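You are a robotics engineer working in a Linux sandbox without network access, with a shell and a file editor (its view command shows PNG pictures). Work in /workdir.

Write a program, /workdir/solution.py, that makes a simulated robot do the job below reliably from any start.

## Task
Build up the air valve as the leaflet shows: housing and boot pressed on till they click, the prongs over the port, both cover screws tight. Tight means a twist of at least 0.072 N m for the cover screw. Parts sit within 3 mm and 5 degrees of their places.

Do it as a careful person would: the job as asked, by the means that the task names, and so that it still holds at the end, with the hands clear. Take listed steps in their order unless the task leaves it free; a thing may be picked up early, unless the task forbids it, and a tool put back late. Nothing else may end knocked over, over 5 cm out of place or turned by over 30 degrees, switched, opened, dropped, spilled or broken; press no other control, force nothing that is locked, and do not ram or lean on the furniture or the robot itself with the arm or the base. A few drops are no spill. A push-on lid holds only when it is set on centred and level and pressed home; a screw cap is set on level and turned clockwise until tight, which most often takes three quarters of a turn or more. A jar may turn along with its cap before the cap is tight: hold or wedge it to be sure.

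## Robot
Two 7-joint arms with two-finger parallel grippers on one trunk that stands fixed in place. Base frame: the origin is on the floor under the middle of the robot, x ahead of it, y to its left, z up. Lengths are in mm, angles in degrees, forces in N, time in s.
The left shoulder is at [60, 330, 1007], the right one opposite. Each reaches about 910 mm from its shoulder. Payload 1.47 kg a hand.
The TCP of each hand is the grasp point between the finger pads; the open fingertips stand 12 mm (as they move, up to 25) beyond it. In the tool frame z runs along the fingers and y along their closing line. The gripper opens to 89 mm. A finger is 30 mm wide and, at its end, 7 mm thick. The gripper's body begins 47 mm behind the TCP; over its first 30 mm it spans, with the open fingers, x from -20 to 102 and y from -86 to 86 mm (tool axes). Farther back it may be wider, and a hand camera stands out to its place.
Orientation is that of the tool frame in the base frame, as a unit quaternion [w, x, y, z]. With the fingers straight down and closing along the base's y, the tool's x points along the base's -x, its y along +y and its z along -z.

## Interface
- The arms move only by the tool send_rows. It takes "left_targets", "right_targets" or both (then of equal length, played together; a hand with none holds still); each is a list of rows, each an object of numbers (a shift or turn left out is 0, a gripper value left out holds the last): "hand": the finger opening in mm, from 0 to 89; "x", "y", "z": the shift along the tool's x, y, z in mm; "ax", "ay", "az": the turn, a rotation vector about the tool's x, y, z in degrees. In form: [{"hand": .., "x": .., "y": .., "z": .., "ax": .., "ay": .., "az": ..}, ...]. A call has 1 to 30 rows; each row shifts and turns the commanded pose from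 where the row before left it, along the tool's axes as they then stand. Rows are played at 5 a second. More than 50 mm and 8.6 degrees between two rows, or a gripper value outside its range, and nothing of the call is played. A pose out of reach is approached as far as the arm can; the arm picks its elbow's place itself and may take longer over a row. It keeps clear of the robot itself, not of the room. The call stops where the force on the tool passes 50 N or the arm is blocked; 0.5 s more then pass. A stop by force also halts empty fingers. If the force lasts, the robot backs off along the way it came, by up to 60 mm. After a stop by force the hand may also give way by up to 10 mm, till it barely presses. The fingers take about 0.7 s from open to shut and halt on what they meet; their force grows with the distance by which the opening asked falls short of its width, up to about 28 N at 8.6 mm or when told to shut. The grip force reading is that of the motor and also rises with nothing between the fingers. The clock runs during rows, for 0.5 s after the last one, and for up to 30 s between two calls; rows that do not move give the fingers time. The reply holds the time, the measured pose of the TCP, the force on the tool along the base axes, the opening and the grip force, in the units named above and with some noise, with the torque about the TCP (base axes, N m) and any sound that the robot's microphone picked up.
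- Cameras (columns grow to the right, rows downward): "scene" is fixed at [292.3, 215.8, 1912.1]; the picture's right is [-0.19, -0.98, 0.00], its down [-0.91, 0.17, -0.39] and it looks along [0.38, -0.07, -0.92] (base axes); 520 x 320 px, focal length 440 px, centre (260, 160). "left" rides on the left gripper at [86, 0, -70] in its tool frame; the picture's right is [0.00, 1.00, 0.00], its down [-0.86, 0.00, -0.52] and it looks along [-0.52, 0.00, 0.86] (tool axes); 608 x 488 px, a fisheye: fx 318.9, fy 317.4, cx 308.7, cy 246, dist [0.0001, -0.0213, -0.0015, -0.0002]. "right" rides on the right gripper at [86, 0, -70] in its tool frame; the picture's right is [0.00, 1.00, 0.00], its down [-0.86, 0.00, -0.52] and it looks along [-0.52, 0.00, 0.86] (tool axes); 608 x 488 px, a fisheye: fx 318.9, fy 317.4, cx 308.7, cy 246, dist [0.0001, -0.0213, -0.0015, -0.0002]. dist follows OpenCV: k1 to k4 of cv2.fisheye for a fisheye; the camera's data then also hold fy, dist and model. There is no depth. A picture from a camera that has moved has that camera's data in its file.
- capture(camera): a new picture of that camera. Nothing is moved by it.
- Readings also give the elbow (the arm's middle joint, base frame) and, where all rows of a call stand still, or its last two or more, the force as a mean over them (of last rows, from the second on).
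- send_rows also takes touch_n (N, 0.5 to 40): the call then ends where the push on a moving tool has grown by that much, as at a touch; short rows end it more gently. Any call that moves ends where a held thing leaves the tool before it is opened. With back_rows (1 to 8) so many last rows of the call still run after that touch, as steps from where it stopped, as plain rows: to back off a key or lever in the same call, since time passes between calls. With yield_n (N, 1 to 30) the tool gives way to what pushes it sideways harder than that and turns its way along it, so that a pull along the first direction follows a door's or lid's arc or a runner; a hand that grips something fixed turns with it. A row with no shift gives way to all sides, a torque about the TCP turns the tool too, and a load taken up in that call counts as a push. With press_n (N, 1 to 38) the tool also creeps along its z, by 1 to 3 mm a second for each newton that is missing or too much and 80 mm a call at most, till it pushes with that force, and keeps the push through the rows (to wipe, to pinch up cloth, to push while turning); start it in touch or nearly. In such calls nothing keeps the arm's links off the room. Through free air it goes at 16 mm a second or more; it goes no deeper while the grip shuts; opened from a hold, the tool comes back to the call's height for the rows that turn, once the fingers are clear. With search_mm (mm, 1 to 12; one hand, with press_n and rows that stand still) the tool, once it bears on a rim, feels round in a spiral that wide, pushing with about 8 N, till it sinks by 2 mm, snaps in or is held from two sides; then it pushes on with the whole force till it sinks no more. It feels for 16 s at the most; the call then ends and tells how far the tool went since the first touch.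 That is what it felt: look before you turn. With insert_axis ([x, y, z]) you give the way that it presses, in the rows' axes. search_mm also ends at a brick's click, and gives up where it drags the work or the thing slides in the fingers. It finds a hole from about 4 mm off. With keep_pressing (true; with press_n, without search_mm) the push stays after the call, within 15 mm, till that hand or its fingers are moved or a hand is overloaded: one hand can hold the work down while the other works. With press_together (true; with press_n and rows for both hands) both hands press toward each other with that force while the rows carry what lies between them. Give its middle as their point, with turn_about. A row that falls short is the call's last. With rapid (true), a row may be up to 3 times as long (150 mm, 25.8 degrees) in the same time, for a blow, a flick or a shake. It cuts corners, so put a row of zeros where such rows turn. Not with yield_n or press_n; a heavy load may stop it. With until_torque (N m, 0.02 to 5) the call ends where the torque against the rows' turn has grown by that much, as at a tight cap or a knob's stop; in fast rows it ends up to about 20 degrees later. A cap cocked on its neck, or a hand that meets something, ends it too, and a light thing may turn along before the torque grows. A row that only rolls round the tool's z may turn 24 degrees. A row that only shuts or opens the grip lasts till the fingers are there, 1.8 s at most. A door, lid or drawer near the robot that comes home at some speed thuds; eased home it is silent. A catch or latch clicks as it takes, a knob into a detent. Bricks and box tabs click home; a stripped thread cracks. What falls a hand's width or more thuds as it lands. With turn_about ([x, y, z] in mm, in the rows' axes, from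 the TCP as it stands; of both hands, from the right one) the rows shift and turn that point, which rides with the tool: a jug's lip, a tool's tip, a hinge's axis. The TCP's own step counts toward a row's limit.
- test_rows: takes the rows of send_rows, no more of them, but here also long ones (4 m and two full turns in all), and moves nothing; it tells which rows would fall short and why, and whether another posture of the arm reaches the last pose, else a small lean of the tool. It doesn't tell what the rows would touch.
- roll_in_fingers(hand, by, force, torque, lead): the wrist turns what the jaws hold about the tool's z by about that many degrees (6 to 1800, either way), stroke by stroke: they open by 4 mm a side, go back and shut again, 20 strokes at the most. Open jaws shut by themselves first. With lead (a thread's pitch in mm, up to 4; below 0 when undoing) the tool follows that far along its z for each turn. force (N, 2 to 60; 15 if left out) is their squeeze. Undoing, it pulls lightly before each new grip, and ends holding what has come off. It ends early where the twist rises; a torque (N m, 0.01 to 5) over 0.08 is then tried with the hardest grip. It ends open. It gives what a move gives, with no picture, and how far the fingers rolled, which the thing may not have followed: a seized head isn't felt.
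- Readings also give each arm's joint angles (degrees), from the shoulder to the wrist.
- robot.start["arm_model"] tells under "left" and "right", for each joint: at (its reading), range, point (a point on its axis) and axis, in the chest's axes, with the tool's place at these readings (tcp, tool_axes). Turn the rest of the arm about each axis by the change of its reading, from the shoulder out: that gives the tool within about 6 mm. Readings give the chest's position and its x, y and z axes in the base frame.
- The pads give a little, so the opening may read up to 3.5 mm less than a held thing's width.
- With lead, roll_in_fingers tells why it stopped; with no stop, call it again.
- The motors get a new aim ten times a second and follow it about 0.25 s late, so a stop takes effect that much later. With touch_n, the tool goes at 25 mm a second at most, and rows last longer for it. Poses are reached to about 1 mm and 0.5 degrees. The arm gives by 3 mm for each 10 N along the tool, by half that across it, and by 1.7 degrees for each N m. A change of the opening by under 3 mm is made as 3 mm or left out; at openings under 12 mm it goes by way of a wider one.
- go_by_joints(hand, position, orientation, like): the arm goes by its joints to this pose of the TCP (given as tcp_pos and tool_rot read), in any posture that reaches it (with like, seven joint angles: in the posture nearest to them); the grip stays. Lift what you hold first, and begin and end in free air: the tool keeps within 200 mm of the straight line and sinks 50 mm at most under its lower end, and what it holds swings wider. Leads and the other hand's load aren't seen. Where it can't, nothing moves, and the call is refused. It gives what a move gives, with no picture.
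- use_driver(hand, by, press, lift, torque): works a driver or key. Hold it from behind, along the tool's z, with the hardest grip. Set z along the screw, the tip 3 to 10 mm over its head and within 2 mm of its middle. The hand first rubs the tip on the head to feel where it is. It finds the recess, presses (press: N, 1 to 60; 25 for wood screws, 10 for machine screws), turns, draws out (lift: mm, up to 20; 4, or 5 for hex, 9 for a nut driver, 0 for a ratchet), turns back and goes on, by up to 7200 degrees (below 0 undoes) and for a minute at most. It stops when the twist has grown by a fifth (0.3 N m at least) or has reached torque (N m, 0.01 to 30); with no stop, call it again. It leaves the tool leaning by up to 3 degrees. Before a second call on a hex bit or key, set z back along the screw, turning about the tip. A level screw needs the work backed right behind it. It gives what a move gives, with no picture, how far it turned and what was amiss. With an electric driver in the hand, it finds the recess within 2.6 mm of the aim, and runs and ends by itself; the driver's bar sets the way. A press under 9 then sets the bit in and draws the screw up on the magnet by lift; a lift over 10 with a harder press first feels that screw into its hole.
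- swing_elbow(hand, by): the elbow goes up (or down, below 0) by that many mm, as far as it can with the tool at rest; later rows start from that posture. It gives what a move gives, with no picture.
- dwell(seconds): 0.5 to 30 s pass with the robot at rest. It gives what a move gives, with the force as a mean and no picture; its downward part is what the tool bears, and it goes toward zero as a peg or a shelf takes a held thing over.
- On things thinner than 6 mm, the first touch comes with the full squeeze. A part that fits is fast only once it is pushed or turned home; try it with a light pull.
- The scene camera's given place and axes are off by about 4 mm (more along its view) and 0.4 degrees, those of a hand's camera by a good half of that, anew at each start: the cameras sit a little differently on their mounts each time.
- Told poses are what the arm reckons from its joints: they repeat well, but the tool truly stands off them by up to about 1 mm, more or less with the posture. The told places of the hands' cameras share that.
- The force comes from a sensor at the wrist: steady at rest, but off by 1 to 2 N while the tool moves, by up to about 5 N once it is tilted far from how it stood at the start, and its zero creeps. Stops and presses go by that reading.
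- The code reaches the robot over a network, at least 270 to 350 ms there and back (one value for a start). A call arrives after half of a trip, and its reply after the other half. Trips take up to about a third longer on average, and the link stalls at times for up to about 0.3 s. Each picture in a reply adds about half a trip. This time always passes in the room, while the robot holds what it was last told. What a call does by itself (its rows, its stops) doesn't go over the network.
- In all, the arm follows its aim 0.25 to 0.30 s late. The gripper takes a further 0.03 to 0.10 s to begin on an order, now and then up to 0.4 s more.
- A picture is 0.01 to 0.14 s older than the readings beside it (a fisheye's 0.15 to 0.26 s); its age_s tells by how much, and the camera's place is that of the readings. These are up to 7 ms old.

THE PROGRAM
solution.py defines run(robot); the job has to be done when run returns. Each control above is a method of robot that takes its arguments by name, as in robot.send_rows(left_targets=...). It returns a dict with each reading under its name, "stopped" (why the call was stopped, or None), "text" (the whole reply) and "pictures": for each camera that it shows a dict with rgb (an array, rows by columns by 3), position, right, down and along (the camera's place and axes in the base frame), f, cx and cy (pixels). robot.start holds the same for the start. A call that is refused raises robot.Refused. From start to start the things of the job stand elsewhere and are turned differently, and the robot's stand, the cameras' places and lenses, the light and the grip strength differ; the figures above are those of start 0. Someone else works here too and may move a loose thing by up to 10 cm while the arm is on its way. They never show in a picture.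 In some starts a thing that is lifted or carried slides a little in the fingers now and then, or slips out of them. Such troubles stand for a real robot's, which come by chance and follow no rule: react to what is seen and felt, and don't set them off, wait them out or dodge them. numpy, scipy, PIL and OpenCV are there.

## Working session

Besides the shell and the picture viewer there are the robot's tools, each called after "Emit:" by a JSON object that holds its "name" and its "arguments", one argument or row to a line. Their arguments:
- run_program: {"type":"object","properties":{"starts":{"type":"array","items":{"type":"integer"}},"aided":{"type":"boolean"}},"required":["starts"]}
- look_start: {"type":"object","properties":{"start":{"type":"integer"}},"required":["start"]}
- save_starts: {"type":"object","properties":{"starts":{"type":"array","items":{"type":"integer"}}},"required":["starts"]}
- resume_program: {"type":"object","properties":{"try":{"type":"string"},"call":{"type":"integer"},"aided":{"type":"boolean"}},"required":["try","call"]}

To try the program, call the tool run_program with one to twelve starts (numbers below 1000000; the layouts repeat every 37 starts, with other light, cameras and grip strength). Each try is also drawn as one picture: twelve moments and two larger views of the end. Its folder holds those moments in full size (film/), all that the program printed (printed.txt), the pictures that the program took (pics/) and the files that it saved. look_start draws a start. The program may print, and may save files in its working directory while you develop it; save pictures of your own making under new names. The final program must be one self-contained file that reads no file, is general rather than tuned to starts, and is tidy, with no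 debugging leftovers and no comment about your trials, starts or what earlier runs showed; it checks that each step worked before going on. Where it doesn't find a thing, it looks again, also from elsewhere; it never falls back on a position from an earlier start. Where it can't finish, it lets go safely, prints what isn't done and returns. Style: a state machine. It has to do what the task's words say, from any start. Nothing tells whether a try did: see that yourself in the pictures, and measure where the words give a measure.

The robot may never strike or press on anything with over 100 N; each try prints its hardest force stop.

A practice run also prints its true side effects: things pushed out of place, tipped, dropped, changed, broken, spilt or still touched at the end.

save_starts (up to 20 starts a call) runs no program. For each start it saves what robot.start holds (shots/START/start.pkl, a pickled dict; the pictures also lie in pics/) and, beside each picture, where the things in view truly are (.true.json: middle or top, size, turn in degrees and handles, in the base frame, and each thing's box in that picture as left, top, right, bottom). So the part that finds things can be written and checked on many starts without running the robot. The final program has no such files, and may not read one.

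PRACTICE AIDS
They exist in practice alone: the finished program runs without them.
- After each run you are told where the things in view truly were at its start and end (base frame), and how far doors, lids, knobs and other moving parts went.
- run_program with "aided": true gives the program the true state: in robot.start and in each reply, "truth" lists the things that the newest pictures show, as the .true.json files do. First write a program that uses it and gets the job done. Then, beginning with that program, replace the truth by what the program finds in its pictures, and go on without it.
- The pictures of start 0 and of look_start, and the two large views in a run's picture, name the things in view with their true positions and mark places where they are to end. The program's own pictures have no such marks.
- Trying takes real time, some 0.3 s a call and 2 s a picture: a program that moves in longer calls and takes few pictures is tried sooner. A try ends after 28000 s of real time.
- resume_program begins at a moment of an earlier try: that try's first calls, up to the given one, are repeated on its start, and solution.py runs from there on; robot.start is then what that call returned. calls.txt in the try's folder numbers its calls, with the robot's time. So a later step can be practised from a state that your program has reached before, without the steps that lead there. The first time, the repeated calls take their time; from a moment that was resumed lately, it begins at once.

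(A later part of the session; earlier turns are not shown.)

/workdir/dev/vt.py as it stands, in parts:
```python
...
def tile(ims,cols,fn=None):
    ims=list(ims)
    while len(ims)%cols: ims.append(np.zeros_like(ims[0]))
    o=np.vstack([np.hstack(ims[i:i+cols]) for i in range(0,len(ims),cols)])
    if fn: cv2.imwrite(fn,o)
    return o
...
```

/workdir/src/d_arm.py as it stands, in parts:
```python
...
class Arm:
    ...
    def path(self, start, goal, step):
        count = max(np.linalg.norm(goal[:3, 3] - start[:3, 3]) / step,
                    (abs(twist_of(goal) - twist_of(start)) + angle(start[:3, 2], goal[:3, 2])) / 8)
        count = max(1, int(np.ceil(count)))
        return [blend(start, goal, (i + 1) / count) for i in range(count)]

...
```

Emit:
{"name": "run_program", "arguments": {
  "starts": [1,4,5,16,20,32],
  "aided": true
}}

```text
start 1: the program ran to its end; ended at 250 s after 138 calls; force stops 0; side effects: none; picture: runs/011_start1/film.png
truly, at the start (base frame, mm): inlet spring middle [776.0, 351.0, 752.0], turned 92.0 degrees; inlet poppet middle [600.0, 222.0, 770.0], turned -80.0 degrees; fibre gasket middle [590.0, 395.0, 761.0], turned -90.0 degrees; piston spring middle [748.0, 455.0, 758.0], turned 43.0 degrees; valve piston middle [695.0, 380.0, 775.0], turned -90.0 degrees; rubber buffer middle [707.0, -172.0, 759.0], turned -90.0 degrees; thrust ring middle [707.0, -238.0, 762.0], turned -90.0 degrees; top cover middle [692.0, -70.0, 767.0], turned -90.0 degrees; plunger middle [645.0, -172.0, 771.0], turned -90.0 degrees; piston housing middle [768.0, 238.0, 775.0], turned -88.0 degrees; cover screw middle [568.0, -7.0, 755.0], turned 171.0 degrees; dust boot middle [638.0, -316.0, 750.0], turned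 -102.0 degrees; cross screwdriver middle [570.0, -145.0, 767.0], turned -90.0 degrees; mounted air valve middle [643.0, 80.0, 802.0], turned -90.0 degrees; valve board middle [645.0, 80.0, 752.0], turned -90.0 degrees
truly, at the end (base frame, mm): inlet spring middle [776.0, 351.0, 752.0], turned 92.0 degrees; inlet poppet middle [600.0, 222.0, 770.0], turned -80.0 degrees; fibre gasket middle [590.0, 395.0, 761.0], turned -90.0 degrees; piston spring middle [748.0, 455.0, 758.0], turned 43.0 degrees; valve piston middle [695.0, 380.0, 775.0], turned -90.0 degrees; rubber buffer middle [707.0, -172.0, 759.0], turned -90.0 degrees; thrust ring middle [707.0, -238.0, 762.0], turned -90.0 degrees; top cover middle [692.0, -70.0, 767.0], turned -90.0 degrees; plunger middle [645.0, -172.0, 771.0], turned -90.0 degrees; piston housing middle [768.0, 238.0, 775.0], turned -88.0 degrees; cover screw middle [568.0, -7.0, 755.0], turned 171.0 degrees; dust boot middle [638.0, -316.0, 750.0], turned -102.0 degrees

start 4: the program ran to its end; ended at 252 s after 138 calls; force stops 0; side effects: none; picture: runs/011_start4/film.png
truly, at the start (base frame, mm): inlet spring middle [631.0, 367.0, 755.0], turned 0.0 degrees; inlet poppet middle [563.0, 109.0, 770.0], turned 123.0 degrees; fibre gasket middle [590.0, 295.0, 761.0], turned -90.0 degrees; piston spring middle [785.0, 152.0, 758.0], turned 137.0 degrees; valve piston middle [727.0, 359.0, 765.0], turned -125.0 degrees; rubber buffer middle [707.0, -272.0, 759.0], turned -90.0 degrees; thrust ring middle [707.0, -338.0, 762.0], turned -90.0 degrees; top cover middle [743.0, -177.0, 767.0], turned -78.0 degrees; plunger middle [645.0, -272.0, 771.0], turned -90.0 degrees; piston housing middle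 [687.0, 145.0, 780.0], turned -90.0 degrees; cover screw middle [535.0, -15.0, 749.0], turned 155.0 degrees; dust boot middle [649.0, -399.0, 750.0], turned 88.0 degrees
truly, at the end (base frame, mm): inlet spring middle [631.0, 367.0, 755.0], turned 0.0 degrees; inlet poppet middle [563.0, 109.0, 770.0], turned 123.0 degrees; fibre gasket middle [590.0, 295.0, 761.0], turned -90.0 degrees; piston spring middle [785.0, 152.0, 758.0], turned 137.0 degrees; valve piston middle [727.0, 359.0, 765.0], turned -125.0 degrees; rubber buffer middle [707.0, -272.0, 759.0], turned -90.0 degrees; thrust ring middle [707.0, -338.0, 762.0], turned -90.0 degrees; top cover middle [743.0, -177.0, 767.0], turned -78.0 degrees; plunger middle [645.0, -272.0, 771.0], turned -90.0 degrees; piston housing middle [687.0, 145.0, 780.0], turned -90.0 degrees; cover screw middle [535.0, -15.0, 749.0], turned 155.0 degrees; dust boot middle [649.0, -399.0, 750.0], turned 88.0 degrees; cross screwdriver middle [570.0, -245.0, 767.0], turned -90.0 degrees

start 5: the program ran to its end; ended at 250 s after 138 calls; force stops 0; side effects: none; picture: runs/011_start5/film.png
truly, at the start (base frame, mm): inlet spring middle [505.0, 340.0, 767.0], turned -15.0 degrees; inlet poppet middle [503.0, 258.0, 770.0], turned -18.0 degrees; fibre gasket middle [540.0, 445.0, 761.0], turned -90.0 degrees; piston spring middle [740.0, 302.0, 758.0], turned -89.0 degrees; valve piston middle [715.0, 471.0, 763.0], turned 82.0 degrees; rubber buffer middle [646.0, -103.0, 759.0], turned -166.0 degrees; thrust ring middle [657.0, -188.0, 762.0], turned -90.0 degrees; top cover middle [454.0, 111.0, 760.0], turned -101.0 degrees; plunger middle [595.0, -122.0, 771.0], turned -90.0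 degrees; piston housing middle [637.0, 295.0, 780.0], turned -90.0 degrees; dust boot middle [591.0, -241.0, 757.0], turned 127.0 degrees; cross screwdriver middle [520.0, -95.0, 767.0], turned -90.0 degrees; mounted air valve middle [593.0, 130.0, 802.0], turned -90.0 degrees; valve board middle [595.0, 130.0, 752.0], turned -90.0 degrees
truly, at the end (base frame, mm): inlet spring middle [505.0, 340.0, 767.0], turned -15.0 degrees; inlet poppet middle [503.0, 258.0, 770.0], turned -18.0 degrees; fibre gasket middle [540.0, 445.0, 761.0], turned -90.0 degrees; piston spring middle [740.0, 302.0, 758.0], turned -89.0 degrees; valve piston middle [715.0, 471.0, 763.0], turned 82.0 degrees; rubber buffer middle [646.0, -103.0, 759.0], turned -166.0 degrees; thrust ring middle [657.0, -188.0, 762.0], turned -90.0 degrees; top cover middle [454.0, 111.0, 760.0], turned -101.0 degrees; plunger middle [595.0, -122.0, 771.0], turned -90.0 degrees; piston housing middle [637.0, 295.0, 780.0], turned -90.0 degrees; cover screw middle [709.0, -71.0, 743.0], turned 35.0 degrees; dust boot middle [591.0, -241.0, 757.0], turned 127.0 degrees

start 16: the program ran to its end; ended at 244 s after 138 calls; force stops 0; side effects: none; picture: runs/011_start16/film.png
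truly, at the start (base frame, mm): inlet spring middle [583.0, 312.0, 755.0], turned 168.0 degrees; inlet poppet middle [548.0, -118.0, 770.0], turned 118.0 degrees; fibre gasket middle [590.0, 245.0, 761.0], turned -90.0 degrees; piston spring middle [499.0, 29.0, 754.0], turned 89.0 degrees; valve piston middle [781.0, 258.0, 763.0], turned -169.0 degrees; rubber buffer middle [633.0, -401.0, 759.0], turned 108.0 degrees; thrust ring middle [707.0, -388.0, 762.0], turned -90.0 degrees; top cover middle [729.0, -262.0, 767.0], turned 167.0 degrees; plunger middle [645.0, -322.0, 771.0], turned -90.0 degrees; piston housing middle [741.0, 126.0, 780.0], turned 97.0 degrees; cover screw middle [519.0, -174.0, 743.0], turned -155.0 degrees; cover screw middle [505.0, -108.0, 743.0], turned 63.0 degrees; dust boot middle [562.0, -442.0, 757.0], turned -60.0 degrees; mounted air valve middle [643.0, -70.0, 802.0], turned -90.0 degrees; valve board middle [645.0, -70.0, 752.0], turned -90.0 degrees; cross screwdriver middle [570.0, -295.0, 767.0], turned -90.0 degrees
truly, at the end (base frame, mm): inlet spring middle [583.0, 312.0, 755.0], turned 168.0 degrees; inlet poppet middle [548.0, -118.0, 770.0], turned 118.0 degrees; fibre gasket middle [590.0, 245.0, 761.0], turned -90.0 degrees; piston spring middle [499.0, 29.0, 754.0], turned 89.0 degrees; valve piston middle [781.0, 258.0, 763.0], turned -169.0 degrees; rubber buffer middle [633.0, -401.0, 759.0], turned 108.0 degrees; thrust ring middle [707.0, -388.0, 762.0], turned -90.0 degrees; top cover middle [729.0, -262.0, 767.0], turned 167.0 degrees; plunger middle [645.0, -322.0, 771.0], turned -90.0 degrees; piston housing middle [741.0, 126.0, 780.0], turned 97.0 degrees; cover screw middle [519.0, -174.0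, 743.0], turned -155.0 degrees; cover screw middle [505.0, -108.0, 743.0], turned 63.0 degrees; dust boot middle [562.0, -442.0, 757.0], turned -60.0 degrees; cross screwdriver middle [570.0, -295.0, 767.0], turned -90.0 degrees

start 20: the program ran to its end; ended at 252 s after 138 calls; force stops 0; side effects: none; picture: runs/011_start20/film.png
truly, at the start (base frame, mm): inlet spring middle [690.0, 157.0, 755.0], turned 11.0 degrees; inlet poppet middle [442.0, 103.0, 770.0], turned -88.0 degrees; fibre gasket middle [490.0, 345.0, 761.0], turned -90.0 degrees; piston spring middle [411.0, 215.0, 754.0], turned -89.0 degrees; valve piston middle [580.0, 425.0, 763.0], turned -42.0 degrees; rubber buffer middle [607.0, -222.0, 759.0], turned -90.0 degrees; thrust ring middle [607.0, -288.0, 762.0], turned -90.0 degrees; top cover middle [593.0, -120.0, 767.0], turned -90.0 degrees; plunger middle [545.0, -222.0, 771.0], turned -90.0 degrees; piston housing middle [587.0, 195.0, 780.0], turned -90.0 degrees; cover screw middle [682.0, -247.0, 743.0], turned -2.0 degrees; dust boot middle [556.0, -378.0, 750.0], turned 80.0 degrees; cross screwdriver middle [470.0, -195.0, 767.0], turned -90.0 degrees; mounted air valve middle [543.0, 30.0, 802.0], turned -90.0 degrees; valve board middle [545.0, 30.0, 752.0], turned -90.0 degrees
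truly, at the end (base frame, mm): inlet spring middle [690.0, 157.0, 755.0], turned 11.0 degrees; inlet poppet middle [442.0, 103.0, 770.0], turned -88.0 degrees; fibre gasket middle [490.0, 345.0, 761.0], turned -90.0 degrees; piston spring middle [411.0, 215.0, 754.0], turned -89.0 degrees; valve piston middle [580.0, 425.0, 763.0], turned -42.0 degrees; rubber buffer middle [607.0, -222.0, 759.0], turned -90.0 degrees; thrust ring middle [607.0, -288.0, 762.0], turned -90.0 degrees; top cover middle [593.0, -120.0, 767.0], turned -90.0 degrees; plunger middle [545.0, -222.0, 771.0], turned -90.0 degrees; piston housing middle [587.0, 195.0, 780.0], turned -90.0 degrees; cover screw middle [682.0, -247.0, 743.0], turned -2.0 degrees; cover screw middle [629.0, 104.0, 755.0], turned 117.0 degrees; dust boot middle [556.0, -378.0, 750.0], turned 80.0 degrees; cross screwdriver middle [470.0, -195.0, 767.0], turned -90.0 degrees

start 32: the program ran to its end; ended at 251 s after 138 calls; force stops 0; side effects: none; picture: runs/011_start32/film.png
truly, at the start (base frame, mm): inlet spring middle [774.0, 247.0, 767.0], turned -115.0 degrees; inlet poppet middle [633.0, 92.0, 770.0], turned -90.0 degrees; fibre gasket middle [640.0, 295.0, 761.0], turned -90.0 degrees; piston spring middle [705.0, 363.0, 758.0], turned -82.0 degrees; valve piston middle [840.0, 249.0, 763.0], turned -179.0 degrees; rubber buffer middle [736.0, -269.0, 759.0], turned 10.0 degrees; thrust ring middle [757.0, -338.0, 762.0], turned -90.0 degrees; top cover middle [743.0, -170.0, 767.0], turned -90.0 degrees; plunger middle [695.0, -272.0, 771.0], turned -90.0 degrees; piston housing middle [737.0, 145.0, 780.0], turned -90.0 degrees; cover screw middle [578.0, -87.0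, 749.0], turned 180.0 degrees; dust boot middle [682.0, -366.0, 762.0], turned -2.0 degrees; cross screwdriver middle [620.0, -245.0, 767.0], turned -90.0 degrees; mounted air valve middle [693.0, -20.0, 802.0], turned -90.0 degrees
truly, at the end (base frame, mm): inlet spring middle [774.0, 247.0, 767.0], turned -115.0 degrees; inlet poppet middle [633.0, 92.0, 770.0], turned -90.0 degrees; fibre gasket middle [640.0, 295.0, 761.0], turned -90.0 degrees; piston spring middle [705.0, 363.0, 758.0], turned -82.0 degrees; valve piston middle [840.0, 249.0, 763.0], turned -179.0 degrees; rubber buffer middle [736.0, -269.0, 759.0], turned 10.0 degrees; thrust ring middle [757.0, -338.0, 762.0], turned -90.0 degrees; top cover middle [743.0, -170.0, 767.0], turned -90.0 degrees; plunger middle [695.0, -272.0, 771.0], turned -90.0 degrees; piston housing middle [737.0, 145.0, 780.0], turned -90.0 degrees; cover screw middle [773.0, -35.0, 756.0], turned -76.0 degrees; cover screw middle [578.0, -87.0, 749.0], turned 180.0 degrees; dust boot middle [682.0, -366.0, 762.0], turned -2.0 degrees; cross screwdriver middle [620.0, -245.0, 767.0], turned -90.0 degrees
```

```bash
cd /workdir; grep park runs/011*/log.txt; awk 'NR%4==0' runs/011_start32/log.txt; ls runs/011*/data.pkl
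```

```text
runs/011_start1/log.txt:park [True, True]
runs/011_start16/log.txt:park [True, True]
runs/011_start20/log.txt:park [True, True]
runs/011_start32/log.txt:park [True, True]
runs/011_start4/log.txt:park [True, True]
runs/011_start5/log.txt:park [True, True]
survey left [544.  40. 947.] [32.6, 9.2, 1.2, 114.2, -15.0, 42.3, 43.6] 29.1
body left [683. -13. 936.] [22.3, 45.1, 11.7, 60.1, -9.6, 65.6, -75.6] 47.4
inlet poppet left [621.  97. 919.] [15.6, 25.1, 8.5, 93.1, -4.3, 57.0, -42.6] 67.4
inlet spring left [738. 251. 866.] [4.2, 34.3, 2.9, 93.4, -2.6, 32.4, -43.4] 89.5
fibre gasket left [631. 295. 865.] [9.4, 22.1, -6.6, 106.9, 3.7, 46.0, -47.4] 112.1
survey right [545. -81. 946.] [29.9, 5.5, -0.2, 119.1, -13.4, 40.6, 39.0] 137.9
body right [684. -26. 935.] [39.8, 41.4, -21.9, 68.4, 16.2, 63.1, 72.0] 154.8
cover screw right [725. -54. 896.] [35.9, 41.0, -18.5, 78.9, 17.3, 42.5, 35.4] 174.3
top cover right [ 734. -172.  872.] [26.0, 48.7, -21.5, 65.1, 17.8, 64.2, 36.5] 196.4
plunger right [ 686. -273.  876.] [21.2, 33.4, -20.3, 89.4, 13.8, 54.5, 36.7] 218.9
dust boot right [ 673. -365.  866.] [10.3, 30.8, -16.4, 94.4, 10.7, 51.5, 38.4] 241.9
runs/011_start1/data.pkl
runs/011_start16/data.pkl
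runs/011_start20/data.pkl
runs/011_start32/data.pkl
runs/011_start4/data.pkl
runs/011_start5/data.pkl
```

```bash
cd /workdir && ls && cat src/a_geometry.py && cat src/d_arm.py
```

```text
dev
pics
runs
shots
solution.py
src
start0
stats.py
v
"""Builds up the air valve shown on the leaflet.

Every part is found by fitting its outline to pictures of the hand cameras. Grasps are planned
against a height map of the bench. A state machine takes each part through find, pick, fit and
verify, and goes back to looking whenever a check fails.

Lengths are in mm and angles in degrees; poses are 4 x 4 matrices in the base frame.
"""
import itertools
from dataclasses import dataclass, field

import cv2
import numpy as np
from scipy import ndimage
from scipy.spatial.transform import Rotation

# ------------------------------------------------------------------------------------ geometry

UP = np.array([0.0, 0.0, 1.0])


class Trouble(Exception):
    """A step did not go as planned."""


def unit(v):
    v = np.asarray(v, float)
    return v / (np.linalg.norm(v, axis=-1, keepdims=True) + 1e-12)


def turn(vector):
    return Rotation.from_rotvec(np.asarray(vector, float), degrees=True).as_matrix()


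def turn_of(matrix):
    return Rotation.from_matrix(matrix[:3, :3]).as_rotvec(degrees=True)


def swing(a, b):
    """The shortest rotation that takes direction a to direction b."""
    axis = np.cross(a, b)
    if np.linalg.norm(axis) < 1e-9:
        axis = np.cross(a, [0.6, 0.8, 0.0])
    return turn(unit(axis) * angle(a, b))


def angle(a, b):
    return float(np.degrees(np.arccos(np.clip(unit(a) @ unit(b), -1, 1))))


def wrap(degrees):
    return (degrees + 180) % 360 - 180


def heading(degrees):
    return np.array([np.cos(np.radians(degrees)), np.sin(np.radians(degrees)), 0.0])


def bearing(v):
    return float(np.degrees(np.arctan2(v[1], v[0])))


def pose(position=(0, 0, 0), rotation=None):
    matrix = np.eye(4)
    matrix[:3, 3] = position
    if rotation is not None:
        matrix[:3, :3] = rotation[:3, :3]
    return matrix


def inverse(matrix):
    return pose(-matrix[:3, :3].T @ matrix[:3, 3], matrix[:3, :3].T)


def apply(matrix, points):
    return np.asarray(points, float) @ matrix[:3, :3].T + matrix[:3, 3]


def shifted(matrix, by):
    return pose(matrix[:3, 3] + by, matrix)


def raised(matrix, by):
    return shifted(matrix, by * UP)


def turned(matrix, vector, about):
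    """The pose after a rotation about a point of the base frame."""
    rotation = turn(vector)
    return pose(about + rotation @ (matrix[:3, 3] - about), rotation @ matrix[:3, :3])


def tilt_of(matrix):
    return angle(matrix[:3, 2], UP)


def span(low, high, step):
    return np.linspace(low, high, max(2, int(np.ceil(abs(high - low) / step)) + 1))


def lattice(*axes):
    return np.stack(np.meshgrid(*axes, indexing="ij"), -1).reshape(-1, len(axes))


# ------------------------------------------------------------------------------------ the arms

FINGERS_DOWN = np.diag([1.0, -1.0, -1.0])       # the camera is on the side away from the robot
ARM_LENGTH, WRIST_BACK, WRIST_SIDE = 646.0, 246.7, 76.0
ELBOW_UP = [0, -10, 0, 100, 0, 100, 0]
MAX_TWIST = 150
OPEN = 89.0


def tool_rotation(direction, twist):
    """Fingers along `direction`, rolled by `twist` from the posture with the camera outward."""
    return swing(-UP, direction) @ turn(twist * UP) @ FINGERS_DOWN


def twist_of(tool):
    return bearing(swing(tool[:3, 2], -UP) @ tool[:3, 0])


def blend(a, b, share):
    """A tool pose between two others, on a way that keeps the last joint off its stop."""
    lean_a, lean_b = turn_of(swing(-UP, a[:3, 2])), turn_of(swing(-UP, b[:3, 2]))
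    direction = turn(lean_a + share * (lean_b - lean_a)) @ -UP
    twist = twist_of(a) + share * (twist_of(b) - twist_of(a))
    return pose(a[:3, 3] + share * (b[:3, 3] - a[:3, 3]), tool_rotation(direction, twist))


class Arm:
    """One arm with its gripper and camera. `tool` is the measured pose, `aim` the commanded one."""

    def __init__(self, robot, name):
        self.robot, self.name = robot, name
        self.side = 1 if name == "left" else -1
        self.shoulder = (np.array(robot.start["chest position"])
                         + robot.start["arm_model"][name]["point"][1])
        self.mount = np.eye(4)          # correction of the camera's told pose, in the tool frame
        self.read(robot.start)
        self.aim = self.tool

    def read(self, reply):
        w, x, y, z = reply[f"{self.name}_tool_rot"]
        self.tool = pose(reply[f"{self.name}_tcp_pos"],
                         Rotation.from_quat([x, y, z, w]).as_matrix())
        self.gap = reply[f"{self.name}_finger_gap"]
        self.force = np.array(reply[f"{self.name}_ft_force"])
        self.torque = np.array(reply[f"{self.name}_ft_torque"])
        self.reply = reply

    def wrist(self, tool):
        along = tool[:3, 2]
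        back = tool[:3, 3] - WRIST_BACK * along
        inward = swing(-UP, along) @ unit((self.shoulder - back) * [1, 1, 0])
        return back + WRIST_SIDE * inward

    def slack(self, tool):
        """How much farther the arm could stretch at this pose."""
        return ARM_LENGTH - np.linalg.norm(self.wrist(tool) - self.shoulder)

    def outward(self, point):
        return unit((point - self.shoulder) * [1, 1, 0])

    def strain(self, tool):
        """How far the last joint is from the middle of its range."""
        return abs(twist_of(tool) - bearing(self.outward(self.wrist(tool))))

    def reaches(self, tool, slack=0.0):
        return self.slack(tool) >= slack and self.strain(tool) <= MAX_TWIST

    def leaned(self, tool, slack=0.0):
        """The pose, leaned outward about the fingertips as far as the arm's length asks."""
        tips = apply(tool, [0, 0, 25])
        axis = np.cross(self.outward(tips), UP)
        for lean in range(70):
            candidate = turned(tool, lean * axis, tips)
            if self.slack(candidate) >= slack:
                return candidate
        raise Trouble("a place is out of reach")

    def path(self, start, goal, step):
        count = max(np.linalg.norm(goal[:3, 3] - start[:3, 3]) / step,
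                    (abs(twist_of(goal) - twist_of(start)) + angle(start[:3, 2], goal[:3, 2])) / 8)
        count = max(1, int(np.ceil(count)))
        return [blend(start, goal, (i + 1) / count) for i in range(count)]

    def play(self, poses, gap=None, **options):
        """Runs through the poses; returns why the arm stopped early, or None."""
        rows, ends, last = [], [], self.aim
        for goal in poses:
            change = inverse(last) @ goal
            count = int(max(np.linalg.norm(change[:3, 3]) / 49,
                            np.linalg.norm(turn_of(change)) / 8.5)) + 1
            for left in range(count, 0, -1):
                change = inverse(last) @ goal
                shift, rotation = change[:3, 3] / left, turn_of(change) / left
                rows.append(dict(zip(("x", "y", "z", "ax", "ay", "az"),
                                     map(float, (*shift, *rotation)))))
                last = last @ pose(shift, turn(rotation))
                ends.append(last)
        if gap is not None:
            rows[0]["hand"] = float(np.clip(gap, 0, OPEN))
        for first in range(0, len(rows), 30):
            reply = self.robot.send_rows(**{f"{self.name}_targets": rows[first:first + 30]},
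                                         **options)
            self.read(reply)
            self.aim = ends[first:first + 30][-1]
            drift = inverse(self.aim) @ self.tool
            if reply["stopped"] or "press_n" in options or np.linalg.norm(drift[:3, 3]) > 3:
                self.aim = self.tool
            elif len(rows) > 1:
                self.aim = self.aim @ pose(0.25 * drift[:3, 3], turn(0.25 * turn_of(drift)))
            if reply["stopped"]:
                return reply["stopped"]
        return None

    def move(self, *goals, step=40.0, gap=None):
        """Moves through free air."""
        poses, last = [], self.aim
        for goal in goals:
            poses += [self.leaned(p, -2.0) for p in self.path(last, goal, step)]
            last = goal
        stopped = self.play(poses, gap)
        if stopped:
            raise Trouble(f"the {self.name} hand was stopped: {stopped}")
        if np.linalg.norm(self.tool[:3, 3] - poses[-1][:3, 3]) > 6:
            raise Trouble(f"the {self.name} hand fell short")

    def feel(self, goal, force=2.5, step=4.0):
        """Moves slowly towards the goal; tells whether something was touched on the way."""
        return bool(self.play(self.path(self.aim, goal, step), touch_n=force))

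    def grip(self, gap):
        self.play([self.aim], gap)
        return self.gap

    def park(self):
        """Puts the hand aside, with the elbow up and the last joint in the middle of its range."""
        goal = pose([380, 400 * self.side, 1080], FINGERS_DOWN)
        x, y, z, w = Rotation.from_matrix(goal[:3, :3]).as_quat()
        try:
            self.read(self.robot.go_by_joints(hand=self.name, position=goal[:3, 3].tolist(),
                                              orientation=[w, x, y, z], like=ELBOW_UP))
        except self.robot.Refused:
            return False
        self.aim = self.tool
        return True

    def look(self):
        self.play([self.aim])
        return View(self.robot.capture(camera=self.name)["pictures"][self.name], self)
```

```bash
cd /workdir && cat dev/vt.py && cat dev/collect.py && ls runs shots/0 shots/0/pics 2>/dev/null; cat stats.py
```

```text
import numpy as np, cv2, pickle
def proj(pic,P):
    P=np.asarray(P,float)-pic['position']
    x,y,z=P@pic['right'],P@pic['down'],P@pic['along']
    if pic.get('model')!='fisheye':
        return np.stack([pic['cx']+pic['f']*x/z,pic['cy']+pic['f']*y/z],-1)
    r=np.hypot(x,y)+1e-9;t=np.arctan2(r,z);k=pic['dist'];t2=t*t
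    d=t*(1+t2*(k[0]+t2*(k[1]+t2*(k[2]+t2*k[3]))))/r
    return np.stack([pic['cx']+pic['f']*x*d,pic['cy']+pic['fy']*y*d],-1)
def crop(pic,c,half=40,n=480,grid=10,gamma=.75):
    c=np.array(c,float);a=c-pic['position'];a/=np.linalg.norm(a)
    r=-(pic['right']-a*(a@pic['right']));r/=np.linalg.norm(r);d=np.cross(a,r)
    g=(np.arange(n)-n/2+.5)*2*half/n
    P=c+g[None,:,None]*r+g[:,None,None]*d
    uv=proj(pic,P).astype(np.float32)
    im=cv2.remap(pic['rgb'],uv[...,0],uv[...,1],cv2.INTER_CUBIC)[...,::-1].copy()
    im=(255*(im/255.)**gamma).astype(np.uint8)
    if grid:
        for k in np.arange(-(half//grid)*grid,half+1,grid):
            p=int(n/2+k*n/2/half);l=10 if k==0 else 5
            cv2.line(im,(p,0),(p,l),(0,255,0));cv2.line(im,(0,p),(l,p),(0,255,0))
    return im
def plane(pic,c,half=40,n=480,grid=10,gamma=.75):
    c=np.array(c,float)
    g=(np.arange(n)-n/2+.5)*2*half/n
    P=c+g[None,:,None]*np.array([0,-1,0])+g[:,None,None]*np.array([-1,0,0])
    uv=proj(pic,P).astype(np.float32)
    im=cv2.remap(pic['rgb'],uv[...,0],uv[...,1],cv2.INTER_CUBIC)[...,::-1].copy()
    im=(255*(im/255.)**gamma).astype(np.uint8)
    if grid:
        G=np.arange(-(half//grid)*grid,half+1,grid)
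        for k in G:
            for j in G:
                cv2.circle(im,(int(n/2+k*n/2/half),int(n/2+j*n/2/half)),1+(k==0 and j==0),(0,255,0),-1)
    return im
def tile(ims,cols,fn=None):
    ims=list(ims)
    while len(ims)%cols: ims.append(np.zeros_like(ims[0]))
    o=np.vstack([np.hstack(ims[i:i+cols]) for i in range(0,len(ims),cols)])
    if fn: cv2.imwrite(fn,o)
    return o
from scipy.spatial.transform import Rotation as Rot
def qR(q): return Rot.from_quat([q[1],q[2],q[3],q[0]]).as_matrix()
def slab(pic,c,r,d,hw,hh,s=4,grid=10,gamma=.7):
    gx=np.arange(int(2*hw*s))/s-hw;gy=np.arange(int(2*hh*s))/s-hh
    P=np.array(c)+gx[None,:,None]*np.array(r)+gy[:,None,None]*np.array(d)
    uv=proj(pic,P).astype(np.float32)
    im=cv2.remap(pic['rgb'],uv[...,0],uv[...,1],cv2.INTER_CUBIC)[...,::-1].copy()
    im=(255*(im/255.)**gamma).astype(np.uint8)
    if grid:
      for k in np.arange(-(hw//grid)*grid,hw,grid):
        for j in np.arange(-(hh//grid)*grid,hh,grid):
            cv2.circle(im,(int((k+hw)*s),int((j+hh)*s)),1+(k==0 or j==0),(0,255,0),-1)
    return im
import pickle
class View:
    def __init__(s,pic,arm): s.d=dict(pic=pic,tool=arm.tool,gap=arm.gap,hand=arm.name,q=arm.reply[arm.name+'_joint angles'])
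def log(*a):
    with open('log.txt','a') as f: print(*a,file=f)
def run(robot):
    L,R=Arm(robot,'left'),Arm(robot,'right');SH=[];T={}
    def note(d):
        for t in d.get('truth',[]): T[(t['name'],tuple(t['centre']))]=t
    def shot(A,name,**k):
        A.play([A.aim]);d=robot.capture(camera=A.name);note(d)
        SH.append(dict(View(d['pictures'][A.name],A).d,name=name,**k))
        log(name,A.name,np.round(A.tool[:3,3]),SH[-1]['q'],A.reply['time_s'])
    def save(): pickle.dump(dict(shots=SH,truth=list(T.values())),open('data.pkl','wb'))
    note(robot.start)
    ok=[L.park(),R.park()]
    if not ok[0]: ok[0]=L.park()
    log('park',ok)
    def down_at(A,cam,lean=18,twist=0):
        Rr=tool_rotation(turn([0,-lean,0])@-UP,twist)
        return pose(np.array(cam)-Rr@[86,0,-70],Rr)
    for A in (L,R):
        A.move(down_at(A,[600,180*A.side,1180]));shot(A,'wide');A.move(pose([380,400*A.side,1080],FINGERS_DOWN))
    B=np.array([t for t in T.values() if t['name'] in('valve board','mounted air valve')][-1]['centre']);B[2]=740
    def hover(A,c,dist,lean,twist):
        d=turn(np.cross(A.outward(c),UP)*lean)@-UP
        Rr=tool_rotation(d,bearing(A.outward(c))+twist)
        Tt=pose(c-d*dist,Rr)
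        while A.slack(Tt)<3: Tt=turned(Tt,np.cross(A.outward(c),UP),c)
        return Tt
    def go(A,Tt,z=960):
        A.move(pose([*A.aim[:2,3],max(z,A.aim[2,3])],A.aim),pose([*Tt[:2,3],max(z,Tt[2,3])],Tt),Tt)
    for A in (L,R):
        s=A.side
        for dx,dy in [(-90,60),(-90,300),(90,300),(90,80)]:
            go(A,A.leaned(down_at(A,B+[dx,dy*s,300]),3));shot(A,'survey')
        c=B+[2,0,112]
        for dist,lean,tw in [(85,10,-80),(85,10,0),(85,10,80),(90,40,0)]:
            A.move(hover(A,c,dist,lean,tw));shot(A,'body')
        things=[t for t in T.values() if (t['centre'][1]-B[1])*s>0 and t['name'] not in('valve board','mounted air valve','valve leaflet','blue shorts','cross screwdriver')]
        for t in sorted(things,key=lambda t:t['centre'][1]*s):
            c=np.array(t['centre']);near=abs(c[1]-B[1])<150
            for tw in (-45,45):
                Tt=hover(A,c,150 if near else 105,20 if c[0]>B[0]+60 else 5,tw)
                go(A,Tt,930 if tw<0 else 0);shot(A,t['name'],truth=t)
        go(A,pose([380,400*A.side,1080],FINGERS_DOWN));save()
runs:
002_start1
004_start3
005_start3
006_start12
006_start35
007_start12
007_start35
008_start12
008_start35
009_start12
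010_start12
010_start35
011_start1
011_start16
011_start20
011_start32
011_start4
011_start5

shots/0:
pics
start.pkl

shots/0/pics:
000_left.json
000_left.png
000_left.true.json
000_right.json
000_right.png
000_right.true.json
000_scene.json
000_scene.png
000_scene.true.json
import json,glob,pickle
import numpy as np
short={'inlet poppet':'pop','inlet spring':'isp','piston spring':'psp','valve piston':'pis','rubber buffer':'buf','top cover':'cov','piston housing':'hou','dust boot':'boot','cover screw':'scr'}
for s in range(40):
    d={}
    for c in ['scene','left','right']:
        for t in json.load(open(f'shots/{s}/pics/000_{c}.true.json'))['things']:
            d[(t['name'],tuple(t['centre']))]=t
    g=[t for t in d.values() if t['name']=='fibre gasket'][0]
    b=np.array(g['centre'][:2])+[55,-315]
    o=f'{s} B{b.astype(int).tolist()} '
    for n in short:
        for t in d.values():
            if t['name']==n:
                r=np.array(t['centre'][:2])-b
                if t['tilt']>0 or n in('top cover','piston housing') and abs(t['yaw']+90)>2: o+=f"{short[n]}({r[0]:.0f},{r[1]:.0f},z{t['centre'][2]:.0f},y{t['yaw']:.0f},t{t['tilt']}) "
    for n,ref in [('plunger',(0,-252)),('thrust ring',(62,-318)),('cross screwdriver',(-75,-225))]:
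        for t in d.values():
            if t['name']==n and (np.abs(np.array(t['centre'][:2])-b-ref).max()>1.5 or t['tilt']>0): o+=f' !!{n}'
    print(o)
```

```bash
cd /workdir && cat > /tmp/a.py <<'E'
import pickle,sys,cv2,numpy as np
sys.path.insert(0,'dev')
from vt import *
d=pickle.load(open('runs/011_start4/data.pkl','rb'))
for i,s in enumerate(d['shots']): print(i,s['name'],s['hand'],np.round(s['tool'][:3,3]),end=' | ')
S=[s for s in d['shots'] if s['name'] in('wide','survey')]
tile([s['pic']['rgb'][...,::-1] for s in S[:6]],3,'v/a.png')
S=[s for s in d['shots'] if s['name'] in('body',)]
tile([s['pic']['rgb'][...,::-1] for s in S[:6]],3,'v/b.png')
for t in d['truth']: print(t)
E
python3 /tmp/a.py
```

```text
0 wide left [ 541.  180. 1086.] | 1 wide right [ 539. -179. 1089.] | 2 survey left [495.  40. 945.] | 3 survey left [495. 280. 947.] | 4 survey left [675. 280. 947.] | 5 survey left [675.  60. 946.] | 6 body left [635. -13. 935.] | 7 body left [635. -12. 935.] | 8 body left [635. -12. 935.] | 9 body left [597.   9. 920.] | 10 cover screw left [524.  -7. 898.] | 11 cover screw left [525.  -8. 897.] | 12 inlet poppet left [551. 114. 920.] | 13 inlet poppet left [551. 114. 919.] | 14 piston housing left [678. 148. 885.] | 15 piston housing left [678. 148. 885.] | 16 piston spring left [750. 161. 857.] | 17 piston spring left [750. 160. 856.] | 18 fibre gasket left [581. 295. 865.] | 19 fibre gasket left [581. 296. 866.] | 20 valve piston left [691. 357. 864.] | 21 valve piston left [691. 357. 864.] | 22 inlet spring left [622. 367. 859.] | 23 inlet spring left [622. 366. 860.] | 24 survey right [494. -79. 948.] | 25 survey right [ 494. -320.  948.] | 26 survey right [ 675. -320.  948.] | 27 survey right [675. -99. 948.] | 28 body right [635. -26. 937.] | 29 body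 right [634. -26. 936.] | 30 body right [634. -27. 937.] | 31 body right [596. -46. 921.] | 32 top cover right [ 708. -185.  866.] | 33 top cover right [ 708. -185.  866.] | 34 rubber buffer right [ 671. -276.  858.] | 35 rubber buffer right [ 672. -275.  858.] | 36 plunger right [ 635. -273.  876.] | 37 plunger right [ 636. -273.  876.] | 38 cover screw right [ 742. -318.  842.] | 39 cover screw right [ 743. -318.  842.] | 40 thrust ring right [ 671. -338.  861.] | 41 thrust ring right [ 672. -337.  861.] | 42 dust boot right [ 640. -398.  855.] | 43 dust boot right [ 640. -398.  855.] | {'name': 'inlet spring', 'centre': [631.0, 367.0, 755.0], 'size': [25.0, 25.0, 30.0], 'yaw': 0.0, 'tilt': 0, 'foot_top_z': [740.0, 770.0]}
{'name': 'inlet poppet', 'centre': [563.0, 109.0, 770.0], 'size': [33.0, 33.0, 37.0], 'yaw': 123.0, 'tilt': 0, 'foot_top_z': [752.0, 789.0]}
{'name': 'fibre gasket', 'centre': [590.0, 295.0, 761.0], 'size': [64.0, 64.0, 2.0], 'yaw': -90.0, 'tilt': 0, 'foot_top_z': [760.0, 762.0]}
{'name': 'piston spring', 'centre': [785.0, 152.0, 758.0], 'size': [30.0, 30.0, 35.0], 'yaw': 137.0, 'tilt': 0, 'foot_top_z': [740.0, 775.0]}
{'name': 'valve piston', 'centre': [727.0, 359.0, 765.0], 'size': [61.0, 61.0, 46.0], 'yaw': -125.0, 'tilt': 27, 'foot_top_z': [725.0, 804.0]}
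{'name': 'rubber buffer', 'centre': [707.0, -272.0, 759.0], 'size': [34.0, 34.0, 14.0], 'yaw': -90.0, 'tilt': 0, 'foot_top_z': [752.0, 766.0]}
{'name': 'thrust ring', 'centre': [707.0, -338.0, 762.0], 'size': [38.0, 38.0, 5.0], 'yaw': -90.0, 'tilt': 0, 'foot_top_z': [760.0, 765.0]}
{'name': 'top cover', 'centre': [743.0, -177.0, 767.0], 'size': [114.0, 89.0, 31.0], 'yaw': -78.0, 'tilt': 0, 'foot_top_z': [752.0, 783.0]}
{'name': 'plunger', 'centre': [645.0, -272.0, 771.0], 'size': [12.0, 12.0, 38.0], 'yaw': -90.0, 'tilt': 0, 'foot_top_z': [752.0, 790.0]}
{'name': 'piston housing', 'centre': [687.0, 145.0, 780.0], 'size': [128.0, 104.0, 56.0], 'yaw': -90.0, 'tilt': 0, 'foot_top_z': [752.0, 808.0]}
{'name': 'cover screw', 'centre': [535.0, -15.0, 749.0], 'size': [9.0, 9.0, 18.0], 'yaw': 155.0, 'tilt': 21, 'foot_top_z': [739.0, 759.0]}
{'name': 'dust boot', 'centre': [649.0, -399.0, 750.0], 'size': [33.0, 33.0, 21.0], 'yaw': 88.0, 'tilt': 0, 'foot_top_z': [740.0, 761.0]}
{'name': 'cover screw', 'centre': [778.0, -317.0, 743.0], 'size': [9.0, 9.0, 18.0], 'yaw': 169.0, 'tilt': 80, 'foot_top_z': [736.0, 751.0]}
{'name': 'mounted air valve', 'centre': [643.0, -20.0, 802.0], 'size': [140.0, 114.0, 100.0], 'yaw': -90.0, 'tilt': 0, 'foot_top_z': [752.0, 852.0]}
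{'name': 'cross screwdriver', 'centre': [570.0, -245.0, 767.0], 'size': [204.0, 34.0, 31.0], 'yaw': -90.0, 'tilt': 0, 'foot_top_z': [752.0, 783.0], 'handles': [[570.0, -188.0, 767.0]]}
{'name': 'valve board', 'centre': [645.0, -20.0, 752.0], 'size': [720.0, 210.0, 24.0], 'yaw': -90.0, 'tilt': 0, 'foot_top_z': [740.0, 764.0]}
{'name': 'valve leaflet', 'centre': [938.0, -69.0, 873.0], 'size': [420.0, 193.0, 265.0], 'yaw': -95.0, 'tilt': 0, 'foot_top_z': [740.0, 1005.0]}
{'name': 'blue shorts', 'centre': [846.0, -524.0, 773.0], 'corners': [[725.0, -489.0, 741.0], [872.0, -645.0, 741.0], [980.0, -539.0, 747.0], [908.0, -406.0, 750.0]], 'top_z': 863.0, 'own_corners': [[837.0, -576.0, 741.0], [955.0, -571.0, 741.0], [969.0, -462.0, 743.0], [819.0, -436.0, 743.0]], 'lies_open': 0.18, 'neck': [924.0, -507.0, 741.0]}
```

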